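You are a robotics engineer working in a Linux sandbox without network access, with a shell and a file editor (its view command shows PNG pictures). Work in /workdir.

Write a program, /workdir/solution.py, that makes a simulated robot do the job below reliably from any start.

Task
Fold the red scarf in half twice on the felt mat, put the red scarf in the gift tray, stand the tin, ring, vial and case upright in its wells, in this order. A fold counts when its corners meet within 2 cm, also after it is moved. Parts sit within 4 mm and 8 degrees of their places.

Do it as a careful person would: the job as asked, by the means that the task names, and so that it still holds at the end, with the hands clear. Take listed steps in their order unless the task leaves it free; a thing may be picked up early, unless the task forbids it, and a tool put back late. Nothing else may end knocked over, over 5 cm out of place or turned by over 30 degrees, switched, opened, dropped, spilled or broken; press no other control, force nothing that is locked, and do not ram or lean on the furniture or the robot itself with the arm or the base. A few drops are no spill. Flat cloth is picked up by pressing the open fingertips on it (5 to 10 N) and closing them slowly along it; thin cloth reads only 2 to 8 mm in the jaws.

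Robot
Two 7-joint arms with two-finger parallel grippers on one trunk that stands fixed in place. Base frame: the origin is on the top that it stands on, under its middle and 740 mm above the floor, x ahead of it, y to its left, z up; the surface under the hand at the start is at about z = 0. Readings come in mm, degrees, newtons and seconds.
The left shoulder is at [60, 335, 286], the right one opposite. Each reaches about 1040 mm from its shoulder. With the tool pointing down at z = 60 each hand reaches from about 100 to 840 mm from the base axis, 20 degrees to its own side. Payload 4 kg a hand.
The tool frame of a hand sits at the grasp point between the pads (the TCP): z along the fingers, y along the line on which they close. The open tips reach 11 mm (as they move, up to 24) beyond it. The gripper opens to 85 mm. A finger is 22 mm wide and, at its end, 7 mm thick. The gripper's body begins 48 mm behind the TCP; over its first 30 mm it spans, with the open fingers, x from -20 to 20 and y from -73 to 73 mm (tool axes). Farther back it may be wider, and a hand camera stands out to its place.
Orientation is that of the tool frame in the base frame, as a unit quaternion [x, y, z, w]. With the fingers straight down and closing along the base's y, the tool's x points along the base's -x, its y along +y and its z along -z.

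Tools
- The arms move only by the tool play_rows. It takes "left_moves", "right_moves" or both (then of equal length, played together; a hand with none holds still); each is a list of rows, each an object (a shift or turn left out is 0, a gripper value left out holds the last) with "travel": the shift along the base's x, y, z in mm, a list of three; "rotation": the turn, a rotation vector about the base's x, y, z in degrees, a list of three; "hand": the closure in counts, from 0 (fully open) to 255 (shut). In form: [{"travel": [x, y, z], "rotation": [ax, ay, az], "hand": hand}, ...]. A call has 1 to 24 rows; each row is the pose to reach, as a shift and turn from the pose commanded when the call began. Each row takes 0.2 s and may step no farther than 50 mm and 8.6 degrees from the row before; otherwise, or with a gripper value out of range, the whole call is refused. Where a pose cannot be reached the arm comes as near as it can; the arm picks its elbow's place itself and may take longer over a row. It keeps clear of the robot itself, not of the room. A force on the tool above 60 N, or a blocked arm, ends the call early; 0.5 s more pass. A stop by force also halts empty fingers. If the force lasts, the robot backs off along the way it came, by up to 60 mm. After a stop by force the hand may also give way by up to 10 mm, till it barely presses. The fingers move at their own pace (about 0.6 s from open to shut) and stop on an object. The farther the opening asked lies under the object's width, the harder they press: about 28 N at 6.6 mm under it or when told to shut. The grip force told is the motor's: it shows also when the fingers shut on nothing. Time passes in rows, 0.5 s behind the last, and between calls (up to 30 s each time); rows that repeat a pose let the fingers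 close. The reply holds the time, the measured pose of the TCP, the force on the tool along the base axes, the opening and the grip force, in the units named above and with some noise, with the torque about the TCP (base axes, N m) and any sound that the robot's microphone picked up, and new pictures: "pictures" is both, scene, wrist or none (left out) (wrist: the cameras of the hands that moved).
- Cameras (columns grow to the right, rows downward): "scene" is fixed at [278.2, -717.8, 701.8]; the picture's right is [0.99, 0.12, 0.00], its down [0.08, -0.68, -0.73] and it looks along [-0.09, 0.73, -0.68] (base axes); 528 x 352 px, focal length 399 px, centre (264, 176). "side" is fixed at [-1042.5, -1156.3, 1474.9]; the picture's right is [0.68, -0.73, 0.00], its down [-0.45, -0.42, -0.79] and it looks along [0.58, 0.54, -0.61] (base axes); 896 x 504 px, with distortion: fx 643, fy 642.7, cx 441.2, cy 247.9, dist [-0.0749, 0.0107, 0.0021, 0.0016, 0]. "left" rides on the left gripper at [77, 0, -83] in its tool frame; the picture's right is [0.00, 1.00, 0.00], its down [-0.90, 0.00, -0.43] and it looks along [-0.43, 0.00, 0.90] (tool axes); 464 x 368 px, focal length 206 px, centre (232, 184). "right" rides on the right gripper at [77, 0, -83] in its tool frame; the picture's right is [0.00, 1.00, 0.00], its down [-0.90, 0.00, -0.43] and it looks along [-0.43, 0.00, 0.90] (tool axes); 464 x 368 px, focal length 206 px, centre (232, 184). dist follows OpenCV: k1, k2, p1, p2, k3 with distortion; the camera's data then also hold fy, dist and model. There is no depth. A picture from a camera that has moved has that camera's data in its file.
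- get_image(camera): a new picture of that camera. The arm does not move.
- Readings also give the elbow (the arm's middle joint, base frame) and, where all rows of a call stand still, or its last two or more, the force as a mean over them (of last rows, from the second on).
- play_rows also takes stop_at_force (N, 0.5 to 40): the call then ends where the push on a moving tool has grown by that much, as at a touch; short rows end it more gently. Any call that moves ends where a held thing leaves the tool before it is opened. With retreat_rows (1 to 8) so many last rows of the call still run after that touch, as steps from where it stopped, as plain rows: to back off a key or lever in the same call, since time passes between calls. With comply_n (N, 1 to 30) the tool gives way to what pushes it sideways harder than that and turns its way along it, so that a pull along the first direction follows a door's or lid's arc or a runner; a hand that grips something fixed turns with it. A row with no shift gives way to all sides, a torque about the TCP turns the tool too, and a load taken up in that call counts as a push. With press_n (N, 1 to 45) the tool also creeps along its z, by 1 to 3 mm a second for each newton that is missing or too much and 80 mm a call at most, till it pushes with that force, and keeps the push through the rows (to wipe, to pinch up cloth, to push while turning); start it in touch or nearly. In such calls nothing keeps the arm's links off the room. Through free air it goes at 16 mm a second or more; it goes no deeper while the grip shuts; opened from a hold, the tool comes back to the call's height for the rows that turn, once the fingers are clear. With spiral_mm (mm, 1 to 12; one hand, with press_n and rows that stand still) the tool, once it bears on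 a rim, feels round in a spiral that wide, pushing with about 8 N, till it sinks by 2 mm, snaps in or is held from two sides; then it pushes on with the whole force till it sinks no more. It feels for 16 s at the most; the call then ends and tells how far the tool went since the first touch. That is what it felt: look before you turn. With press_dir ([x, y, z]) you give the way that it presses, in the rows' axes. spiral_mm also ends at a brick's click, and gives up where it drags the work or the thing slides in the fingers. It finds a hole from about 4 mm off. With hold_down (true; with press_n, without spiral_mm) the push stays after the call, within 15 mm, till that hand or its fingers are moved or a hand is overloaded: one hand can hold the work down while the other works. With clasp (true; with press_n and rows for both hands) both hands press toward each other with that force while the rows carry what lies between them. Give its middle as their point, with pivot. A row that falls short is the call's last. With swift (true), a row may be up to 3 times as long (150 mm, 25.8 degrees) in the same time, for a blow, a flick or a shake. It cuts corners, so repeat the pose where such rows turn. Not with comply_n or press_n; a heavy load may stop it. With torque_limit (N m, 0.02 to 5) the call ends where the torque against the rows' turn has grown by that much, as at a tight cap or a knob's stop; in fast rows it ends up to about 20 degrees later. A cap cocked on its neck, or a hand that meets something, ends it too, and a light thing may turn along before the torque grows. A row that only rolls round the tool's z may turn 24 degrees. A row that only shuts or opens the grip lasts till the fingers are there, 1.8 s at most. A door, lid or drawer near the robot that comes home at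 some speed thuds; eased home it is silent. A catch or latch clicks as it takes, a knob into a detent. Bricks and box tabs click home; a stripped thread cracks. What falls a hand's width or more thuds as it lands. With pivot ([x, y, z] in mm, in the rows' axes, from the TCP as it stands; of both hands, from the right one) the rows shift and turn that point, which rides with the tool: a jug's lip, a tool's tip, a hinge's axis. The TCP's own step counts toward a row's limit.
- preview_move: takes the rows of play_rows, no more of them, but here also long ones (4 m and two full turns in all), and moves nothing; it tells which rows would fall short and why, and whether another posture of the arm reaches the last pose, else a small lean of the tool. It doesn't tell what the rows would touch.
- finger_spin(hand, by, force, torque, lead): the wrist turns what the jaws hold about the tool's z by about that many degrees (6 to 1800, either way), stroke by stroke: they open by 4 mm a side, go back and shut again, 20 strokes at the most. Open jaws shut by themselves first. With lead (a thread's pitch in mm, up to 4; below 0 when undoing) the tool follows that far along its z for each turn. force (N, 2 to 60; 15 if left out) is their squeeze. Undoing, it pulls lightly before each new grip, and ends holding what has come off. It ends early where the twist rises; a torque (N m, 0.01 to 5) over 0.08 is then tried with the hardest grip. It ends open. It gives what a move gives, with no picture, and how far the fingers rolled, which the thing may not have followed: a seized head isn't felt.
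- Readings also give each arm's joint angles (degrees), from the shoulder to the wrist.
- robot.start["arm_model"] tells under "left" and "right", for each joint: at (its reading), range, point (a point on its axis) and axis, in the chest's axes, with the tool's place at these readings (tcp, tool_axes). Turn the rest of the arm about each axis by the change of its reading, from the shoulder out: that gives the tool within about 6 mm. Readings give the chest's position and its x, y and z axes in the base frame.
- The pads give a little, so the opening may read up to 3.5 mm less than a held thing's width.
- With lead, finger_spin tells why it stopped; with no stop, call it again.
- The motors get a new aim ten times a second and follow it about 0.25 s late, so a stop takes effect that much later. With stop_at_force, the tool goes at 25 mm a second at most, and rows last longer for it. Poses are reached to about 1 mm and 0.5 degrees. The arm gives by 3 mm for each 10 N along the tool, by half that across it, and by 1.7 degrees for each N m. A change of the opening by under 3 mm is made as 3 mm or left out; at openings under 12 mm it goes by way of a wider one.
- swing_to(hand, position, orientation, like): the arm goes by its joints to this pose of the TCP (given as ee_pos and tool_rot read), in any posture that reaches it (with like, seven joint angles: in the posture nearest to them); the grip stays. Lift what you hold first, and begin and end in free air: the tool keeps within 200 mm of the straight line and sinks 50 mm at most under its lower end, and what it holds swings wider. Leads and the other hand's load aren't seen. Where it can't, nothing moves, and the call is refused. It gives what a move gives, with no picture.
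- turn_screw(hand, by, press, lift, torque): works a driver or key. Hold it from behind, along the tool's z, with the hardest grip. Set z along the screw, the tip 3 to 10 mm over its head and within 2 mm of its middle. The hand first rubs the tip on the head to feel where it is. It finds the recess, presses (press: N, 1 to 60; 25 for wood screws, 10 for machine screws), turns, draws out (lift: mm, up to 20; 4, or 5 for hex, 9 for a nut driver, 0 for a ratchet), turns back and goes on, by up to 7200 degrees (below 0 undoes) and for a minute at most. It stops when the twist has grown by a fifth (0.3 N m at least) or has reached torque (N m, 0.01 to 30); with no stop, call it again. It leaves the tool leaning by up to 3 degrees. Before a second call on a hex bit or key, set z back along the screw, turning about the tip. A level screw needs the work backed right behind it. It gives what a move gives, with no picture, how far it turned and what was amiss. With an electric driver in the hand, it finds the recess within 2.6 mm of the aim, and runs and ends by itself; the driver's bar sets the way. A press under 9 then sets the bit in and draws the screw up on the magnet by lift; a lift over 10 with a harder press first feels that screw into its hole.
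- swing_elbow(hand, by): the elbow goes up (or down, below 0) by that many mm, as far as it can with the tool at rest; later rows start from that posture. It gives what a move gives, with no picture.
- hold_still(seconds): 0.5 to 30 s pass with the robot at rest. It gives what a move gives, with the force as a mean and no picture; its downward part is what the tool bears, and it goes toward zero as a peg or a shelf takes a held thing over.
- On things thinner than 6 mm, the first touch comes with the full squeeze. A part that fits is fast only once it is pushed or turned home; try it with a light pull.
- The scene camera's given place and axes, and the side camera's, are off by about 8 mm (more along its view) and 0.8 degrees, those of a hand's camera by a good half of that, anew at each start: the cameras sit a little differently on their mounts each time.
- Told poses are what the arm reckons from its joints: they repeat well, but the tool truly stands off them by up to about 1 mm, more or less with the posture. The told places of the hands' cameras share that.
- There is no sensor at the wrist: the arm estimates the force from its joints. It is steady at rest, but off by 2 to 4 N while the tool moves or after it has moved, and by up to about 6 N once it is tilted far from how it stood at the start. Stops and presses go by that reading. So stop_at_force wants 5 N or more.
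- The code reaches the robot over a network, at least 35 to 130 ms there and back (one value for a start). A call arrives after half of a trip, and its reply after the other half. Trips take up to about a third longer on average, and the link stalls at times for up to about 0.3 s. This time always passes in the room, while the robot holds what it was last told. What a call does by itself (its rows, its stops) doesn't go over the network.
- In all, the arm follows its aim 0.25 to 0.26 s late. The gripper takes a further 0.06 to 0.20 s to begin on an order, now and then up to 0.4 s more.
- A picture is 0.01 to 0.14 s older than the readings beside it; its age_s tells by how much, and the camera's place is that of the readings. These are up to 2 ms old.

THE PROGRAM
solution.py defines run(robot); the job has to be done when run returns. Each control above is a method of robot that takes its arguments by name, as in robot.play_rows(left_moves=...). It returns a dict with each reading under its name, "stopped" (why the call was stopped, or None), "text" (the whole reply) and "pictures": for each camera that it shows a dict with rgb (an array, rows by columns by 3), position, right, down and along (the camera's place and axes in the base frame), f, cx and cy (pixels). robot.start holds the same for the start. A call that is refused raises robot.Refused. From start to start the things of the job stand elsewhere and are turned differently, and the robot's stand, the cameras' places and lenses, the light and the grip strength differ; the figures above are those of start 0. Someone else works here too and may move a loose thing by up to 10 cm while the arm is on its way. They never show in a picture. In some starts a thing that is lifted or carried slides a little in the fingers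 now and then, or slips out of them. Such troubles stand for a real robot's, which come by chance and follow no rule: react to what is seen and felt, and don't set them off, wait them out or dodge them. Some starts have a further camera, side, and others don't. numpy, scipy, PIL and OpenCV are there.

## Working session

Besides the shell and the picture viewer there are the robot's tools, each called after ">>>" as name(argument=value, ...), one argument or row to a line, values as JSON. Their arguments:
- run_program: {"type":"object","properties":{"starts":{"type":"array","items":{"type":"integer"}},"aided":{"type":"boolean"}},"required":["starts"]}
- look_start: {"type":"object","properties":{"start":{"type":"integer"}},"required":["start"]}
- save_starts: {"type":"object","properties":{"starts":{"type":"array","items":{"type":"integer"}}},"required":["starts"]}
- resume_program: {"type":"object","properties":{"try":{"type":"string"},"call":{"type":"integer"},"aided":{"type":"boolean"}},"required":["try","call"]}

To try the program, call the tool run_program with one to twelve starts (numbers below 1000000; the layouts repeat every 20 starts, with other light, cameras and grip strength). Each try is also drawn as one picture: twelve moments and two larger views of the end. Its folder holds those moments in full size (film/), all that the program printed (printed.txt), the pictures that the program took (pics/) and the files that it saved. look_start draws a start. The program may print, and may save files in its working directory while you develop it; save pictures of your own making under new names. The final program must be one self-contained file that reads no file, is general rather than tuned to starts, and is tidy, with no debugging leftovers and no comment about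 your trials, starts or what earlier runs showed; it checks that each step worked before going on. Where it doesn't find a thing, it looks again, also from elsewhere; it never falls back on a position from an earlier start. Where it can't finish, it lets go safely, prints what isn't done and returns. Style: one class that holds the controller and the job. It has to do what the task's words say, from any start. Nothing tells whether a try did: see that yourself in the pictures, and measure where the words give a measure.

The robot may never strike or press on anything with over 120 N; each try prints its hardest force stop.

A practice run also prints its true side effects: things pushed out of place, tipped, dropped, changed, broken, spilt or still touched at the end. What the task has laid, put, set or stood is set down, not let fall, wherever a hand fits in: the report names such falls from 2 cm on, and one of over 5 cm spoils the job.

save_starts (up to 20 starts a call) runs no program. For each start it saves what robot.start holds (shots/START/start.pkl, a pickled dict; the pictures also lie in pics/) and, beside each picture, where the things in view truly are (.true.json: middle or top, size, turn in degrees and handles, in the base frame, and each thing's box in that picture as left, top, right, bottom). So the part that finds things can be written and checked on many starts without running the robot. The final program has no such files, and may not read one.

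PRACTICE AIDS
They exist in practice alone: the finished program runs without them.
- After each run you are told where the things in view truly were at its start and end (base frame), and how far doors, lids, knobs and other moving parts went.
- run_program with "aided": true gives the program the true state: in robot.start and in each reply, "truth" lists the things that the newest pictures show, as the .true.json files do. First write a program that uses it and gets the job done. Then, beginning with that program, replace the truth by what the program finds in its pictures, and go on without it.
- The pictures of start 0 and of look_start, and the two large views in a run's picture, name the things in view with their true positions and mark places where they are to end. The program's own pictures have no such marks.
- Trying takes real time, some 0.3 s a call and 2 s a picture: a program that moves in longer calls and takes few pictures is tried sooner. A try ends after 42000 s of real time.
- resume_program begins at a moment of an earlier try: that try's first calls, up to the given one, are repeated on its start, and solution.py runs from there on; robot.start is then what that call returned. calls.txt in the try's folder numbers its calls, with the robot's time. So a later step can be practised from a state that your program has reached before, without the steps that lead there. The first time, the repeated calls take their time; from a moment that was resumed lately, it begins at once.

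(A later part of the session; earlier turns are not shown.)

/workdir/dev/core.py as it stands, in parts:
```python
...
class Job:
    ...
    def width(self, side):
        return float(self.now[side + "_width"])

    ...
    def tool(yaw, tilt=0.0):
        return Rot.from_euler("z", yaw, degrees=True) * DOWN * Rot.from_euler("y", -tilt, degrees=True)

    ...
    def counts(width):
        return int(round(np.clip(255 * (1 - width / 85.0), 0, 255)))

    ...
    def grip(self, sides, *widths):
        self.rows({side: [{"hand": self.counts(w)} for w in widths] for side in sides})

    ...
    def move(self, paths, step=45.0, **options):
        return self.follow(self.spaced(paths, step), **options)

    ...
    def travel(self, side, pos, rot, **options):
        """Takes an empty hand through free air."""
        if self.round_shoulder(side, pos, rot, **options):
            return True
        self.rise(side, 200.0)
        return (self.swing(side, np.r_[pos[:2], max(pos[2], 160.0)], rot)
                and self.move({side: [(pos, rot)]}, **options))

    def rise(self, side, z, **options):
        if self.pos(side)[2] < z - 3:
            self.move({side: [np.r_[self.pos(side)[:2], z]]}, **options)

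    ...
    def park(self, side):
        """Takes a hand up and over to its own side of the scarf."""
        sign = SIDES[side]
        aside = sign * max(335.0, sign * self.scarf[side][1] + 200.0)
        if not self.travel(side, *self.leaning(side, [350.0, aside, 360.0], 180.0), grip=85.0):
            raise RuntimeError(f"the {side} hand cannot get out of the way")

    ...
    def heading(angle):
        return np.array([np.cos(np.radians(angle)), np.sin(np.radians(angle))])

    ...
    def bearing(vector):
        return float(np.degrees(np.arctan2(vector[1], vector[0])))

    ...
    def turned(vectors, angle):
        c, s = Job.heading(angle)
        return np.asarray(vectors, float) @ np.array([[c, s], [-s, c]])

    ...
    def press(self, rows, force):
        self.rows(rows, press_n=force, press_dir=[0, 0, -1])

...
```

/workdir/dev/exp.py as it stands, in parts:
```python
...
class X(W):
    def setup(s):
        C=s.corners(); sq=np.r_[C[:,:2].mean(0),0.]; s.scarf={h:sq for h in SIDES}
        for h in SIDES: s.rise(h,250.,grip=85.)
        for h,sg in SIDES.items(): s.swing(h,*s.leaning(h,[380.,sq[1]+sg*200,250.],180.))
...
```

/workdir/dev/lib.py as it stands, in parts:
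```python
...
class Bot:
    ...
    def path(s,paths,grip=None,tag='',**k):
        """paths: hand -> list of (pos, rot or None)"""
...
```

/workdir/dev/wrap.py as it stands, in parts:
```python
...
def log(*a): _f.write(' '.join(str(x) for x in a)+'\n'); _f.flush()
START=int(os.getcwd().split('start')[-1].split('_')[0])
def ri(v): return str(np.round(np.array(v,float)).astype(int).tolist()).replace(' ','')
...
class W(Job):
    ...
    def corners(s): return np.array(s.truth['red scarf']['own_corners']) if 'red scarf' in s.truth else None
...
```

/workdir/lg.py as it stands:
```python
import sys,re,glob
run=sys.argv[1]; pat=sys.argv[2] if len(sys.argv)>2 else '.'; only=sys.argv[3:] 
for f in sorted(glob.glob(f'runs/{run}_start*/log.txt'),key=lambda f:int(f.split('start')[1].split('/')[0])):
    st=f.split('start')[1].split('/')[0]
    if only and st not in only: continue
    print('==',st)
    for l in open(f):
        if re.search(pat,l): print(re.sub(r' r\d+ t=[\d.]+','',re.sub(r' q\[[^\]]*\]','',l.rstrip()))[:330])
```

>>> run_program(
  starts=[740,760,780,800,820,840,860,880,900,920,940,960],
  aided=true,
)

```text
start 740: the program ran to its end; ended at 83 s after 33 calls; force stops 0; side effects: none; picture: runs/028_start740/film.png
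truly, at the start (base frame, mm): red scarf middle [400.0, 353.0, 3.0], its own corners [[220.0, 533.0, 3.0], [220.0, 173.0, 3.0], [580.0, 173.0, 3.0], [580.0, 533.0, 3.0]], 100% lying open; felt mat top [460.0, 373.0, 3.0], turned 90.0 degrees; gift tray top [292.0, -37.0, 4.0], turned 90.0 degrees; hair pin tin middle [81.0, -224.0, 13.0], turned -163.0 degrees; wooden scarf ring middle [187.0, -309.0, 13.0], turned 4.0 degrees; glitter vial middle [101.0, -143.0, 21.0], turned -26.0 degrees; brooch case middle [392.0, -306.0, 15.0], turned -133.0 degrees; small wicker basket middle [504.0, -78.0, 20.0], turned -91.0 degrees; gift tray middle [292.0, -77.0, 15.0], turned -90.0 degrees; bare hair stick middle [232.0, -446.0, 22.0], turned -90.0 degrees; bare hair stick middle [232.0, -484.0, 22.0], turned -90.0 degrees
truly, at the end (base frame, mm): red scarf middle [506.0, 217.0, 10.0], its own corners [[436.0, 136.0, 3.0], [450.0, 149.0, 3.0], [442.0, 143.0, 3.0], [438.0, 144.0, 7.0]], 22% lying open; felt mat top [460.0, 373.0, 3.0], turned 90.0 degrees; gift tray top [292.0, -37.0, 4.0], turned 90.0 degrees; hair pin tin middle [81.0, -224.0, 13.0], turned -163.0 degrees; wooden scarf ring middle [187.0, -309.0, 13.0], turned 4.0 degrees; glitter vial middle [101.0, -143.0, 21.0], turned -26.0 degrees; brooch case middle [392.0, -306.0, 15.0], turned -133.0 degrees; small wicker basket middle [504.0, -78.0, 20.0], turned -91.0 degrees; gift tray middle [292.0, -77.0, 15.0], turned -90.0 degrees; folded teal t-shirt middle [345.0, 768.0, 31.0], turned -89.0 degrees; folded teal t-shirt middle [355.0, 772.0, 10.0], turned -91.0 degrees

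start 760: the program ran to its end; ended at 104 s after 40 calls; force stops 0; side effects: none; picture: runs/028_start760/film.png
truly, at the start (base frame, mm): red scarf middle [400.0, 353.0, 3.0], its own corners [[220.0, 533.0, 3.0], [220.0, 173.0, 3.0], [580.0, 173.0, 3.0], [580.0, 533.0, 3.0]], 100% lying open; felt mat top [460.0, 373.0, 3.0], turned 90.0 degrees; gift tray top [292.0, -37.0, 4.0], turned 90.0 degrees; hair pin tin middle [81.0, -224.0, 13.0], turned -163.0 degrees; wooden scarf ring middle [187.0, -309.0, 13.0], turned 4.0 degrees; glitter vial middle [101.0, -143.0, 21.0], turned -26.0 degrees; brooch case middle [392.0, -306.0, 15.0], turned -133.0 degrees; small wicker basket middle [504.0, -78.0, 20.0], turned -91.0 degrees; gift tray middle [292.0, -77.0, 15.0], turned -90.0 degrees
truly, at the end (base frame, mm): red scarf middle [453.0, 224.0, 11.0], its own corners [[282.0, 259.0, 3.0], [483.0, 115.0, 9.0], [484.0, 87.0, 3.0], [515.0, 291.0, 3.0]], 36% lying open; felt mat top [460.0, 373.0, 3.0], turned 90.0 degrees; gift tray top [292.0, -37.0, 4.0], turned 90.0 degrees; hair pin tin middle [81.0, -224.0, 13.0], turned -163.0 degrees; wooden scarf ring middle [187.0, -309.0, 13.0], turned 4.0 degrees; glitter vial middle [101.0, -143.0, 21.0], turned -26.0 degrees; brooch case middle [392.0, -306.0, 15.0], turned -133.0 degrees; small wicker basket middle [504.0, -78.0, 20.0], turned -91.0 degrees; gift tray middle [292.0, -77.0, 15.0], turned -90.0 degrees; folded teal t-shirt middle [345.0, 768.0, 31.0], turned -89.0 degrees; folded teal t-shirt middle [355.0, 772.0, 10.0], turned -91.0 degrees

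start 780: the program ran to its end; ended at 84 s after 34 calls; force stops 0; side effects: none; picture: runs/028_start780/film.png
truly, at the start (base frame, mm): red scarf middle [400.0, 353.0, 3.0], its own corners [[220.0, 533.0, 3.0], [220.0, 173.0, 3.0], [580.0, 173.0, 3.0], [580.0, 533.0, 3.0]], 100% lying open; felt mat top [460.0, 373.0, 3.0], turned 90.0 degrees; gift tray top [292.0, -38.0, 4.0], turned 90.0 degrees; hair pin tin middle [81.0, -224.0, 13.0], turned -163.0 degrees; wooden scarf ring middle [187.0, -309.0, 13.0], turned 4.0 degrees; glitter vial middle [101.0, -143.0, 21.0], turned -26.0 degrees; brooch case middle [392.0, -306.0, 15.0], turned -133.0 degrees; small wicker basket middle [504.0, -79.0, 20.0], turned -91.0 degrees; gift tray middle [292.0, -78.0, 15.0], turned -90.0 degrees
truly, at the end (base frame, mm): red scarf middle [506.0, 217.0, 11.0], its own corners [[437.0, 141.0, 3.0], [445.0, 146.0, 3.0], [446.0, 141.0, 3.0], [438.0, 148.0, 6.0]], 21% lying open; felt mat top [460.0, 373.0, 3.0], turned 90.0 degrees; gift tray top [292.0, -38.0, 4.0], turned 90.0 degrees; hair pin tin middle [81.0, -224.0, 13.0], turned -163.0 degrees; wooden scarf ring middle [187.0, -309.0, 13.0], turned 4.0 degrees; glitter vial middle [101.0, -143.0, 21.0], turned -26.0 degrees; brooch case middle [392.0, -306.0, 15.0], turned -133.0 degrees; small wicker basket middle [504.0, -79.0, 20.0], turned -91.0 degrees; gift tray middle [292.0, -78.0, 15.0], turned -90.0 degrees; folded teal t-shirt middle [345.0, 768.0, 31.0], turned -89.0 degrees; folded teal t-shirt middle [355.0, 772.0, 10.0], turned -91.0 degrees

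start 800: the program ran to its end; ended at 80 s after 34 calls; force stops 0; side effects: none; picture: runs/028_start800/film.png
truly, at the start (base frame, mm): red scarf middle [400.0, 353.0, 3.0], its own corners [[220.0, 533.0, 3.0], [220.0, 173.0, 3.0], [580.0, 173.0, 3.0], [580.0, 533.0, 3.0]], 100% lying open; felt mat top [460.0, 373.0, 3.0], turned 90.0 degrees; gift tray top [292.0, -38.0, 4.0], turned 90.0 degrees; hair pin tin middle [81.0, -224.0, 13.0], turned -163.0 degrees; wooden scarf ring middle [187.0, -309.0, 13.0], turned 4.0 degrees; glitter vial middle [101.0, -143.0, 21.0], turned -26.0 degrees; brooch case middle [392.0, -306.0, 15.0], turned -133.0 degrees; small wicker basket middle [504.0, -79.0, 20.0], turned -91.0 degrees; gift tray middle [292.0, -78.0, 15.0], turned -90.0 degrees; bare hair stick middle [232.0, -447.0, 22.0], turned -90.0 degrees
truly, at the end (base frame, mm): red scarf middle [505.0, 218.0, 10.0], its own corners [[435.0, 140.0, 3.0], [441.0, 151.0, 4.0], [436.0, 142.0, 3.0], [435.0, 146.0, 23.0]], 23% lying open; felt mat top [460.0, 373.0, 3.0], turned 90.0 degrees; gift tray top [292.0, -38.0, 4.0], turned 90.0 degrees; hair pin tin middle [81.0, -224.0, 13.0], turned -163.0 degrees; wooden scarf ring middle [187.0, -309.0, 13.0], turned 4.0 degrees; glitter vial middle [101.0, -143.0, 21.0], turned -26.0 degrees; brooch case middle [392.0, -306.0, 15.0], turned -133.0 degrees; small wicker basket middle [504.0, -79.0, 20.0], turned -91.0 degrees; gift tray middle [292.0, -78.0, 15.0], turned -90.0 degrees; folded teal t-shirt middle [345.0, 768.0, 31.0], turned -89.0 degrees; folded teal t-shirt middle [355.0, 772.0, 10.0], turned -91.0 degrees

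start 820: the program ran to its end; ended at 87 s after 33 calls; force stops 0; side effects: none; picture: runs/028_start820/film.png
truly, at the start (base frame, mm): red scarf middle [400.0, 353.0, 3.0], its own corners [[220.0, 533.0, 3.0], [220.0, 173.0, 3.0], [580.0, 173.0, 3.0], [580.0, 533.0, 3.0]], 100% lying open; felt mat top [460.0, 373.0, 3.0], turned 90.0 degrees; gift tray top [292.0, -38.0, 4.0], turned 90.0 degrees; hair pin tin middle [81.0, -224.0, 13.0], turned -163.0 degrees; wooden scarf ring middle [187.0, -309.0, 13.0], turned 4.0 degrees; glitter vial middle [101.0, -143.0, 21.0], turned -26.0 degrees; brooch case middle [392.0, -306.0, 15.0], turned -133.0 degrees; small wicker basket middle [504.0, -79.0, 20.0], turned -91.0 degrees; gift tray middle [292.0, -78.0, 15.0], turned -90.0 degrees; bare hair stick middle [232.0, -447.0, 22.0], turned -90.0 degrees; bare hair stick middle [232.0, -485.0, 22.0], turned -90.0 degrees; stick rest middle [210.0, -485.0, 11.0], turned -90.0 degrees; bare hair stick middle [232.0, -523.0, 22.0], turned -90.0 degrees; hair stick pattern card middle [619.0, -645.0, 133.0], turned -90.0 degrees
truly, at the end (base frame, mm): red scarf middle [505.0, 211.0, 13.0], its own corners [[442.0, 123.0, 9.0], [454.0, 147.0, 17.0], [443.0, 143.0, 3.0], [439.0, 138.0, 11.0]], 20% lying open; felt mat top [460.0, 373.0, 3.0], turned 90.0 degrees; gift tray top [292.0, -38.0, 4.0], turned 90.0 degrees; hair pin tin middle [81.0, -224.0, 13.0], turned -163.0 degrees; wooden scarf ring middle [187.0, -309.0, 13.0], turned 4.0 degrees; glitter vial middle [101.0, -143.0, 21.0], turned -26.0 degrees; brooch case middle [392.0, -306.0, 15.0], turned -133.0 degrees; small wicker basket middle [504.0, -79.0, 20.0],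 turned -91.0 degrees; gift tray middle [292.0, -78.0, 15.0], turned -90.0 degrees; folded teal t-shirt middle [345.0, 768.0, 31.0], turned -89.0 degrees; folded teal t-shirt middle [355.0, 772.0, 10.0], turned -91.0 degrees

start 840: the program ran to its end; ended at 87 s after 32 calls; force stops 0; side effects: none; picture: runs/028_start840/film.png
truly, at the start (base frame, mm): red scarf middle [400.0, 353.0, 3.0], its own corners [[220.0, 533.0, 3.0], [220.0, 173.0, 3.0], [580.0, 173.0, 3.0], [580.0, 533.0, 3.0]], 100% lying open; felt mat top [460.0, 373.0, 3.0], turned 90.0 degrees; gift tray top [292.0, -38.0, 4.0], turned 90.0 degrees; hair pin tin middle [81.0, -224.0, 13.0], turned -163.0 degrees; wooden scarf ring middle [187.0, -309.0, 13.0], turned 4.0 degrees; glitter vial middle [101.0, -143.0, 21.0], turned -26.0 degrees; brooch case middle [392.0, -306.0, 15.0], turned -133.0 degrees; small wicker basket middle [504.0, -79.0, 20.0], turned -91.0 degrees; gift tray middle [292.0, -78.0, 15.0], turned -90.0 degrees
truly, at the end (base frame, mm): red scarf middle [381.0, 233.0, 7.0], its own corners [[435.0, 173.0, 16.0], [447.0, 156.0, 3.0], [439.0, 159.0, 4.0], [442.0, 171.0, 4.0]], 24% lying open; felt mat top [460.0, 373.0, 3.0], turned 90.0 degrees; gift tray top [292.0, -38.0, 4.0], turned 90.0 degrees; hair pin tin middle [81.0, -224.0, 13.0], turned -163.0 degrees; wooden scarf ring middle [187.0, -309.0, 13.0], turned 4.0 degrees; glitter vial middle [101.0, -143.0, 21.0], turned -26.0 degrees; brooch case middle [392.0, -306.0, 15.0], turned -133.0 degrees; small wicker basket middle [504.0, -79.0, 20.0], turned -91.0 degrees; gift tray middle [292.0, -78.0, 15.0], turned -90.0 degrees; folded teal t-shirt middle [345.0, 768.0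, 31.0], turned -89.0 degrees; folded teal t-shirt middle [355.0, 772.0, 10.0], turned -91.0 degrees

start 860: the program ran to its end; ended at 84 s after 32 calls; force stops 0; side effects: none; picture: runs/028_start860/film.png
truly, at the start (base frame, mm): red scarf middle [400.0, 353.0, 3.0], its own corners [[220.0, 533.0, 3.0], [220.0, 173.0, 3.0], [580.0, 173.0, 3.0], [580.0, 533.0, 3.0]], 100% lying open; felt mat top [460.0, 373.0, 3.0], turned 90.0 degrees; gift tray top [292.0, -38.0, 4.0], turned 90.0 degrees; hair pin tin middle [81.0, -224.0, 13.0], turned -163.0 degrees; wooden scarf ring middle [187.0, -309.0, 13.0], turned 4.0 degrees; glitter vial middle [101.0, -143.0, 21.0], turned -26.0 degrees; brooch case middle [392.0, -306.0, 15.0], turned -133.0 degrees; small wicker basket middle [504.0, -79.0, 20.0], turned -91.0 degrees; gift tray middle [292.0, -78.0, 15.0], turned -90.0 degrees; bare hair stick middle [232.0, -447.0, 22.0], turned -90.0 degrees
truly, at the end (base frame, mm): red scarf middle [382.0, 231.0, 8.0], its own corners [[442.0, 173.0, 7.0], [452.0, 156.0, 3.0], [436.0, 170.0, 8.0], [436.0, 168.0, 10.0]], 24% lying open; felt mat top [460.0, 373.0, 3.0], turned 90.0 degrees; gift tray top [292.0, -38.0, 4.0], turned 90.0 degrees; hair pin tin middle [81.0, -224.0, 13.0], turned -163.0 degrees; wooden scarf ring middle [187.0, -309.0, 13.0], turned 4.0 degrees; glitter vial middle [101.0, -143.0, 21.0], turned -26.0 degrees; brooch case middle [392.0, -306.0, 15.0], turned -133.0 degrees; small wicker basket middle [504.0, -79.0, 20.0], turned -91.0 degrees; gift tray middle [292.0, -78.0, 15.0], turned -90.0 degrees; folded teal t-shirt middle [345.0, 768.0, 31.0], turned -89.0 degrees; folded teal t-shirt middle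 [355.0, 772.0, 10.0], turned -91.0 degrees

start 880: the program ran to its end; ended at 80 s after 32 calls; force stops 0; side effects: none; picture: runs/028_start880/film.png
truly, at the start (base frame, mm): red scarf middle [400.0, 353.0, 3.0], its own corners [[220.0, 533.0, 3.0], [220.0, 173.0, 3.0], [580.0, 173.0, 3.0], [580.0, 533.0, 3.0]], 100% lying open; felt mat top [460.0, 373.0, 3.0], turned 90.0 degrees; gift tray top [292.0, -37.0, 4.0], turned 90.0 degrees; hair pin tin middle [81.0, -224.0, 13.0], turned -163.0 degrees; wooden scarf ring middle [187.0, -309.0, 13.0], turned 4.0 degrees; glitter vial middle [101.0, -143.0, 21.0], turned -26.0 degrees; brooch case middle [392.0, -306.0, 15.0], turned -133.0 degrees; small wicker basket middle [504.0, -78.0, 20.0], turned -91.0 degrees; gift tray middle [292.0, -77.0, 15.0], turned -90.0 degrees; bare hair stick middle [232.0, -446.0, 22.0], turned -90.0 degrees
truly, at the end (base frame, mm): red scarf middle [382.0, 232.0, 8.0], its own corners [[444.0, 171.0, 6.0], [463.0, 159.0, 5.0], [441.0, 156.0, 9.0], [441.0, 161.0, 6.0]], 23% lying open; felt mat top [460.0, 373.0, 3.0], turned 90.0 degrees; gift tray top [292.0, -37.0, 4.0], turned 90.0 degrees; hair pin tin middle [81.0, -224.0, 13.0], turned -163.0 degrees; wooden scarf ring middle [187.0, -309.0, 13.0], turned 4.0 degrees; glitter vial middle [101.0, -143.0, 21.0], turned -26.0 degrees; brooch case middle [392.0, -306.0, 15.0], turned -133.0 degrees; small wicker basket middle [504.0, -78.0, 20.0], turned -91.0 degrees; gift tray middle [292.0, -77.0, 15.0], turned -90.0 degrees; folded teal t-shirt middle [345.0, 768.0, 31.0], turned -89.0 degrees; folded teal t-shirt middle [355.0, 772.0, 10.0], turned -91.0 degrees

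start 900: the program ran to its end; ended at 84 s after 33 calls; force stops 0; side effects: none; picture: runs/028_start900/film.png
truly, at the start (base frame, mm): red scarf middle [400.0, 353.0, 3.0], its own corners [[220.0, 533.0, 3.0], [220.0, 173.0, 3.0], [580.0, 173.0, 3.0], [580.0, 533.0, 3.0]], 100% lying open; felt mat top [460.0, 373.0, 3.0], turned 90.0 degrees; gift tray top [292.0, -37.0, 4.0], turned 90.0 degrees; hair pin tin middle [81.0, -224.0, 13.0], turned -163.0 degrees; wooden scarf ring middle [187.0, -309.0, 13.0], turned 4.0 degrees; glitter vial middle [101.0, -143.0, 21.0], turned -26.0 degrees; brooch case middle [392.0, -306.0, 15.0], turned -133.0 degrees; small wicker basket middle [504.0, -78.0, 20.0], turned -91.0 degrees; gift tray middle [292.0, -77.0, 15.0], turned -90.0 degrees; bare hair stick middle [232.0, -446.0, 22.0], turned -90.0 degrees
truly, at the end (base frame, mm): red scarf middle [381.0, 233.0, 8.0], its own corners [[446.0, 176.0, 7.0], [447.0, 158.0, 3.0], [444.0, 158.0, 4.0], [446.0, 168.0, 10.0]], 24% lying open; felt mat top [460.0, 373.0, 3.0], turned 90.0 degrees; gift tray top [292.0, -37.0, 4.0], turned 90.0 degrees; hair pin tin middle [81.0, -224.0, 13.0], turned -163.0 degrees; wooden scarf ring middle [187.0, -309.0, 13.0], turned 4.0 degrees; glitter vial middle [101.0, -143.0, 21.0], turned -26.0 degrees; brooch case middle [392.0, -306.0, 15.0], turned -133.0 degrees; small wicker basket middle [504.0, -78.0, 20.0], turned -91.0 degrees; gift tray middle [292.0, -77.0, 15.0], turned -90.0 degrees; folded teal t-shirt middle [345.0, 768.0, 31.0], turned -89.0 degrees; folded teal t-shirt middle [355.0, 772.0, 10.0], turned -91.0 degrees

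start 920: the program ran to its end; ended at 85 s after 31 calls; force stops 0; side effects: none; picture: runs/028_start920/film.png
truly, at the start (base frame, mm): red scarf middle [400.0, 353.0, 3.0], its own corners [[220.0, 533.0, 3.0], [220.0, 173.0, 3.0], [580.0, 173.0, 3.0], [580.0, 533.0, 3.0]], 100% lying open; felt mat top [460.0, 373.0, 3.0], turned 90.0 degrees; gift tray top [292.0, -38.0, 4.0], turned 90.0 degrees; hair pin tin middle [81.0, -224.0, 13.0], turned -163.0 degrees; wooden scarf ring middle [187.0, -309.0, 13.0], turned 4.0 degrees; glitter vial middle [101.0, -143.0, 21.0], turned -26.0 degrees; brooch case middle [392.0, -306.0, 15.0], turned -133.0 degrees; small wicker basket middle [504.0, -79.0, 20.0], turned -91.0 degrees; gift tray middle [292.0, -78.0, 15.0], turned -90.0 degrees
truly, at the end (base frame, mm): red scarf middle [383.0, 231.0, 8.0], its own corners [[430.0, 176.0, 8.0], [447.0, 176.0, 3.0], [421.0, 170.0, 13.0], [435.0, 181.0, 10.0]], 23% lying open; felt mat top [460.0, 373.0, 3.0], turned 90.0 degrees; gift tray top [292.0, -38.0, 4.0], turned 90.0 degrees; hair pin tin middle [81.0, -224.0, 13.0], turned -163.0 degrees; wooden scarf ring middle [187.0, -309.0, 13.0], turned 4.0 degrees; glitter vial middle [101.0, -143.0, 21.0], turned -26.0 degrees; brooch case middle [392.0, -306.0, 15.0], turned -133.0 degrees; small wicker basket middle [504.0, -79.0, 20.0], turned -91.0 degrees; gift tray middle [292.0, -78.0, 15.0], turned -90.0 degrees; folded teal t-shirt middle [345.0, 768.0, 31.0], turned -89.0 degrees; folded teal t-shirt middle [355.0, 772.0, 10.0], turned -91.0 degrees

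start 940: the program ran to its end; ended at 86 s after 33 calls; force stops 0; side effects: none; picture: runs/028_start940/film.png
truly, at the start (base frame, mm): red scarf middle [400.0, 353.0, 3.0], its own corners [[220.0, 533.0, 3.0], [220.0, 173.0, 3.0], [580.0, 173.0, 3.0], [580.0, 533.0, 3.0]], 100% lying open; felt mat top [460.0, 373.0, 3.0], turned 90.0 degrees; gift tray top [292.0, -38.0, 4.0], turned 90.0 degrees; hair pin tin middle [81.0, -224.0, 13.0], turned -163.0 degrees; wooden scarf ring middle [187.0, -309.0, 13.0], turned 4.0 degrees; glitter vial middle [101.0, -143.0, 21.0], turned -26.0 degrees; brooch case middle [392.0, -306.0, 15.0], turned -133.0 degrees; small wicker basket middle [504.0, -79.0, 20.0], turned -91.0 degrees; gift tray middle [292.0, -78.0, 15.0], turned -90.0 degrees; bare hair stick middle [232.0, -447.0, 22.0], turned -90.0 degrees; hair stick pattern card middle [619.0, -645.0, 133.0], turned -90.0 degrees; bare hair stick middle [232.0, -485.0, 22.0], turned -90.0 degrees
truly, at the end (base frame, mm): red scarf middle [382.0, 233.0, 8.0], its own corners [[443.0, 173.0, 7.0], [444.0, 166.0, 3.0], [441.0, 169.0, 5.0], [441.0, 172.0, 9.0]], 24% lying open; felt mat top [460.0, 373.0, 3.0], turned 90.0 degrees; gift tray top [292.0, -38.0, 4.0], turned 90.0 degrees; hair pin tin middle [81.0, -224.0, 13.0], turned -163.0 degrees; wooden scarf ring middle [187.0, -309.0, 13.0], turned 4.0 degrees; glitter vial middle [101.0, -143.0, 21.0], turned -26.0 degrees; brooch case middle [392.0, -306.0, 15.0], turned -133.0 degrees; small wicker basket middle [504.0, -79.0, 20.0], turned -91.0 degrees; gift tray middle [292.0, -78.0, 15.0], turned -90.0 degrees; folded teal t-shirt middle [345.0, 768.0, 31.0], turned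 -89.0 degrees; folded teal t-shirt middle [355.0, 772.0, 10.0], turned -91.0 degrees

start 960: the program ran to its end; ended at 89 s after 38 calls; force stops 0; side effects: none; picture: runs/028_start960/film.png
truly, at the start (base frame, mm): red scarf middle [400.0, 353.0, 3.0], its own corners [[220.0, 533.0, 3.0], [220.0, 173.0, 3.0], [580.0, 173.0, 3.0], [580.0, 533.0, 3.0]], 100% lying open; felt mat top [460.0, 373.0, 3.0], turned 90.0 degrees; gift tray top [292.0, -37.0, 4.0], turned 90.0 degrees; hair pin tin middle [81.0, -224.0, 13.0], turned -163.0 degrees; wooden scarf ring middle [187.0, -309.0, 13.0], turned 4.0 degrees; glitter vial middle [101.0, -143.0, 21.0], turned -26.0 degrees; brooch case middle [392.0, -306.0, 15.0], turned -133.0 degrees; small wicker basket middle [504.0, -78.0, 20.0], turned -91.0 degrees; gift tray middle [292.0, -77.0, 15.0], turned -90.0 degrees; bare hair stick middle [232.0, -446.0, 22.0], turned -90.0 degrees
truly, at the end (base frame, mm): red scarf middle [374.0, 231.0, 9.0], its own corners [[422.0, 172.0, 12.0], [446.0, 170.0, 5.0], [434.0, 174.0, 14.0], [421.0, 157.0, 12.0]], 23% lying open; felt mat top [460.0, 373.0, 3.0], turned 90.0 degrees; gift tray top [292.0, -37.0, 4.0], turned 90.0 degrees; hair pin tin middle [81.0, -224.0, 13.0], turned -163.0 degrees; wooden scarf ring middle [187.0, -309.0, 13.0], turned 4.0 degrees; glitter vial middle [101.0, -143.0, 21.0], turned -26.0 degrees; brooch case middle [392.0, -306.0, 15.0], turned -133.0 degrees; small wicker basket middle [504.0, -78.0, 20.0], turned -91.0 degrees; gift tray middle [292.0, -77.0, 15.0], turned -90.0 degrees; folded teal t-shirt middle [345.0, 768.0, 31.0], turned -89.0 degrees; folded teal t-shirt middle [355.0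, 772.0, 10.0], turned -91.0 degrees
```

```bash
cd /workdir; python3 lg.py 028 '^R'
```

```text
== 740
R pinch {'left': 2.0, 'right': 2.0}
R lay1 [[160,181],[154,-179],[153,-182],[156,178]]
R flip    D 18 a [-4,2,1,0] l [-11,3,1,6] z [3,4,3,4] top 28 w 26.0
R E3
R before  D 18 a [-22,-16,-17,-18] l [-11,3,1,6] z [3,4,3,4] top 28 w 85.1
R shut    D 19 a [-24,-6,-13,-16] l [0,0,1,0] z [9,4,3,13] top 35 w 2.8
R lifted  D 57 a [-23,-6,-45,-16] l [-1,0,-2,0] z [48,41,3,52] top 68 w 2.5
R laid    D 19 a [-23,-4,-14,-16] l [-2,-3,-1,2] z [3,3,3,7] top 31 w 35.6
== 760
R pinch {'left': 0.0, 'right': 0.4}
R pinch {'left': 1.2, 'right': 2.0}
R lay1 [[309,-10],[89,-241],[100,-234],[83,-45]]
R flip    D 324 a [-26,-41,-40,107] l [205,-118,-104,17] z [3,15,3,3] top 52 w 26.0
R E3
R before  D 324 a [-26,-40,-40,107] l [205,-118,-104,17] z [3,15,3,3] top 52 w 85.2
R shut    D 244 a [-72,-29,-48,106] l [146,-79,-97,10] z [3,5,3,3] top 49 w 2.4
R lifted  D 219 a [-102,-32,-81,101] l [109,-57,-96,24] z [3,4,3,3] top 88 w 2.4
R laid    D 265 a [-65,-25,-44,122] l [158,-86,-106,16] z [3,9,3,3] top 46 w 35.2
== 780
R pinch {'left': 2.0, 'right': 2.0}
R lay1 [[161,182],[158,-178],[156,-182],[158,178]]
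R flip    D 28 a [-2,1,0,1] l [-20,8,5,8] z [3,3,3,4] top 35 w 26.0
R E3
R before  D 28 a [-21,-18,-19,-18] l [-20,8,5,8] z [3,3,3,4] top 35 w 85.2
R shut    D 9 a [-20,-12,-12,-14] l [0,1,1,1] z [5,4,3,12] top 38 w 4.1
R lifted  D 58 a [-20,-9,-44,-15] l [0,-1,-7,0] z [46,39,3,53] top 69 w 2.0
R laid    D 11 a [-18,-9,-12,-12] l [1,-1,-5,5] z [3,3,3,6] top 37 w 34.9
== 800
R pinch {'left': 1.6, 'right': 1.6}
R lay1 [[161,181],[157,-179],[154,-184],[160,176]]
R flip    D 28 a [-3,0,1,3] l [-19,9,3,7] z [3,3,3,4] top 31 w 25.7
R E3
R before  D 28 a [-22,-19,-18,-16] l [-19,9,3,7] z [3,3,3,4] top 31 w 85.3
R shut    D 22 a [-19,-7,-15,-12] l [-1,0,0,-1] z [4,3,3,24] top 36 w 1.9
R lifted  D 22 a [-19,-7,-15,-12] l [-1,0,0,-1] z [43,41,41,62] top 69 w 1.9
R laid    D 21 a [-18,-6,-16,-14] l [-1,3,0,3] z [3,4,3,23] top 33 w 35.1
== 820
R pinch {'left': 1.9, 'right': 1.5}
R lay1 [[142,181],[143,-178],[152,-181],[155,177]]
R flip    D 33 a [-9,19,-5,-5] l [-10,-11,8,13] z [3,6,3,3] top 25 w 25.5
R E3
R before  D 33 a [-25,3,-20,-20] l [-10,-11,8,13] z [3,6,3,3] top 25 w 85.1
R shut    D 27 a [-21,-2,-14,-21] l [-15,0,0,-1] z [8,19,4,16] top 42 w 2.7
R lifted  D 25 a [-20,-2,-14,-21] l [-15,-1,1,0] z [50,60,45,57] top 73 w 2.7
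R laid    D 28 a [-31,-5,-16,-22] l [-10,-2,3,2] z [9,17,3,11] top 39 w 35.3
== 840
R pinch {'left': 2.0, 'right': 2.0}
R lay1 [[149,181],[148,-179],[155,-186],[160,174]]
R flip    D 11 a [1,3,-5,1] l [-3,1,5,-4] z [4,3,4,4] top 25 w 26.1
R E1 {'w': 55}
R before  D 11 a [-17,-14,-23,-16] l [-3,1,5,-4] z [4,3,4,4] top 25 w 54.8
R shut    D 28 a [0,-24,-17,0] l [3,4,8,-3] z [17,3,4,4] top 25 w 3.3
R lifted  D 79 a [0,-59,-51,-1] l [4,3,7,-4] z [56,3,4,43] top 60 w 2.0
R laid    D 25 a [1,-19,-11,-5] l [0,4,7,-3] z [16,3,4,4] top 26 w 35.3
== 860
R pinch {'left': 2.0, 'right': 1.6}
R lay1 [[157,180],[154,-181],[157,-186],[163,174]]
R flip    D 11 a [-2,2,-3,4] l [-4,-3,2,5] z [4,3,4,4] top 27 w 25.6
R E1 {'w': 55}
R before  D 11 a [-22,-18,-23,-15] l [-4,-3,2,5] z [4,3,4,4] top 27 w 54.8
R shut    D 26 a [0,-26,0,0] l [-4,0,1,4] z [6,3,4,4] top 32 w 2.0
R lifted  D 73 a [0,-60,-3,0] l [-4,0,0,5] z [47,6,41,45] top 66 w 2.0
R laid    D 22 a [-2,-21,0,-1] l [-5,0,1,2] z [7,3,8,10] top 27 w 35.2
== 880
R pinch {'left': 2.0, 'right': 1.7}
R lay1 [[151,186],[158,-174],[155,-183],[160,176]]
R flip    D 16 a [-3,1,-2,3] l [-3,-10,6,7] z [4,4,3,4] top 25 w 25.5
R E1 {'w': 45}
R before  D 16 a [-17,-13,-16,-11] l [-3,-10,6,7] z [4,4,3,4] top 25 w 45.6
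R shut    D 29 a [1,-24,-3,0] l [-4,-9,8,7] z [4,5,4,4] top 27 w 1.7
R lifted  D 70 a [0,-57,-41,0] l [-5,-11,7,6] z [43,5,8,43] top 55 w 1.7
R laid    D 23 a [3,-19,-6,-2] l [-4,-9,9,5] z [6,5,9,6] top 26 w 35.7
== 900
R pinch {'left': 2.1, 'right': 2.1}
R lay1 [[152,181],[148,-180],[155,-184],[157,176]]
R flip    D 12 a [-2,4,-3,1] l [-7,2,5,-1] z [4,3,4,4] top 27 w 26.0
R E1 {'w': 45}
R before  D 12 a [-17,-10,-18,-13] l [-7,2,5,-1] z [4,3,4,4] top 27 w 44.9
R shut    D 16 a [0,-10,-11,0] l [-5,6,7,0] z [5,3,4,4] top 28 w 3.2
R lifted  D 65 a [1,-48,-46,0] l [-5,3,5,0] z [45,3,4,43] top 57 w 1.6
R laid    D 18 a [4,-9,-7,-2] l [-7,5,7,-1] z [7,3,4,10] top 29 w 35.6
== 920
R pinch {'left': 2.1, 'right': 2.1}
R lay1 [[149,185],[158,-172],[149,-187],[161,173]]
R flip    D 21 a [-2,2,-3,3] l [3,-11,9,-1] z [5,3,3,4] top 25 w 26.0
R E1 {'w': 65, 'stride': 25}
R before  D 21 a [-27,-23,-27,-21] l [3,-11,9,-1] z [5,3,3,4] top 25 w 64.9
R shut    D 29 a [0,-18,0,0] l [5,-11,11,-5] z [5,3,7,6] top 32 w 3.7
R lifted  D 73 a [0,-53,0,-1] l [5,-12,12,-5] z [45,3,47,46] top 69 w 2.1
R laid    D 28 a [-5,-17,-3,-5] l [1,-11,12,-6] z [8,3,13,10] top 32 w 35.6
== 940
R pinch {'left': 2.1, 'right': 2.1}
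R lay1 [[153,181],[151,-179],[157,-184],[158,176]]
R flip    D 8 a [-1,4,-4,2] l [-3,1,3,0] z [5,3,4,4] top 26 w 26.0
R E1 {'w': 55, 'stride': 25}
R before  D 8 a [-20,-15,-23,-17] l [-3,1,3,0] z [5,3,4,4] top 26 w 54.8
R shut    D 16 a [-1,-16,-5,-1] l [-3,1,2,-1] z [6,3,4,4] top 26 w 4.4
R lifted  D 65 a [0,-48,-43,0] l [-3,0,0,-1] z [47,3,6,45] top 61 w 2.1
R laid    D 9 a [-5,-11,-7,-5] l [-3,1,1,-1] z [7,3,5,9] top 27 w 34.9
== 960
R pinch {'left': 0.0, 'right': 1.5}
R pinch {'left': 1.5}
R lay1 [[133,190],[148,-169],[159,-176],[139,184]]
R flip    D 26 a [-1,5,-9,5] l [8,-13,-8,13] z [4,3,3,3] top 41 w 25.6
R E1 {'w': 55, 'F': 16}
R before  D 26 a [-15,-8,-22,-9] l [8,-13,-8,13] z [4,3,3,3] top 41 w 54.7
R shut    D 30 a [0,-15,1,0] l [4,-13,-7,13] z [5,5,8,9] top 40 w 2.0
R lifted  D 67 a [1,-47,1,1] l [4,-14,-8,14] z [40,6,43,44] top 51 w 2.0
R laid    D 29 a [7,-12,0,-3] l [3,-12,-7,15] z [12,5,14,12] top 40 w 35.6
```

```bash
cd /workdir
cat >> dev/exp.py <<'E'
    def squeeze(s,h,spot,yaw,w=85.,F=10.,stride=25.,ff=1.,tilt=0.,adv=0.,end=12.):
        """Straddle closing with options; tilt leans the hand toward its camera."""
        rot=s.tool(yaw,tilt); ax=rot.apply(UP); u=np.r_[s.heading(s.inward),0]
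        low=lambda x:np.r_[spot,MAT+.3+11*abs(np.sin(np.radians(tilt)))]-ax*s.tip(x)
        p=low(w)+(low(0)-low(w))*(1,1,0)
        s.move({h:[(p+a*UP,rot) for a in (30,1)]},grip=w)
        s.press({h:[{}]*4},F); z0=s.pos(h)[2]; tr=[(round(s.width(h)),round(s.now[h+'_contact_force'][2]))]
        for _ in range(3):
            w=s.width(h)
            if w<end+4: break
            ws=np.linspace(w,end,max(1,round((w-10)/stride))+1)[1:]
            s.press({h:[{'hand':s.counts(x),'travel':(UP*ff*(low(x)-low(w))[2]+u*adv*(w-x)/(w-end)).tolist()} for x in ws]},F)
            tr.append((round(s.width(h)),round(s.now[h+'_contact_force'][2]),round(s.pos(h)[2]+(ax*s.tip(s.width(h)))[2],1)))
        s.grip([h],0); s.tr=tr
    def lone(s,i,h,bite=20.,**P):
        C=s.corners(); s.inward=[-45.,45.,135.,225.][i]; u=s.heading(s.inward); spot=C[i,:2]+u*bite
        az=s.bearing(spot-s.shoulder[h][:2]); yaw=max((s.inward,s.inward+180),key=lambda y:-abs((y-az)%360-180))
        if (yaw-s.inward)%360 and 'tilt' in P: P['tilt']=-P['tilt']
        s.travel(h,np.r_[spot,90.],s.tool(yaw),grip=P.get('w',85.))
        s.squeeze(h,spot,yaw,**P); q=s.turned(s.corners()[i,:2]-spot,-s.inward); z=s.corners()[i,2]; top=s.truth['red scarf']['top_z']
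        s.move({h:[s.pos(h)+np.r_[u*5,20]]},step=20.); up=s.corners()[i,2]-z
        log('R',f'C{i}','HELD' if up>10 else 'miss',ri(q),'z',ri(z),'w',s.width(h),s.tr)
        s.move({h:[s.pos(h)-np.r_[u*5,16]]},step=20.); s.grip([h],35); s.rise(h,150.)
E
cat > solution.py <<'E'
import sys; sys.path.insert(0,'/workdir/dev')
from exp import *
def run(robot):
    b=X(robot); k=(START-740)//20; b.setup()
    P=[dict(),dict(ff=0),dict(ff=0,w=72),dict(ff=0,w=72,F=20),dict(ff=0,w=72,stride=6),dict(ff=1,w=72,stride=6),dict(ff=.5,w=72,F=30,stride=8),dict(ff=0,w=72,stride=70),
       dict(ff=0,w=72,tilt=20),dict(ff=0,w=72,tilt=-20),dict(ff=0,bite=26),dict(ff=0,w=72,F=5)][k]
    log('R',P)
    b.park('right')
    for i in (0,3,2): b.lone(i,'left',**P)
    b.park('left'); b.lone(1,'right',**P)
E
```

```text
(no output)
```

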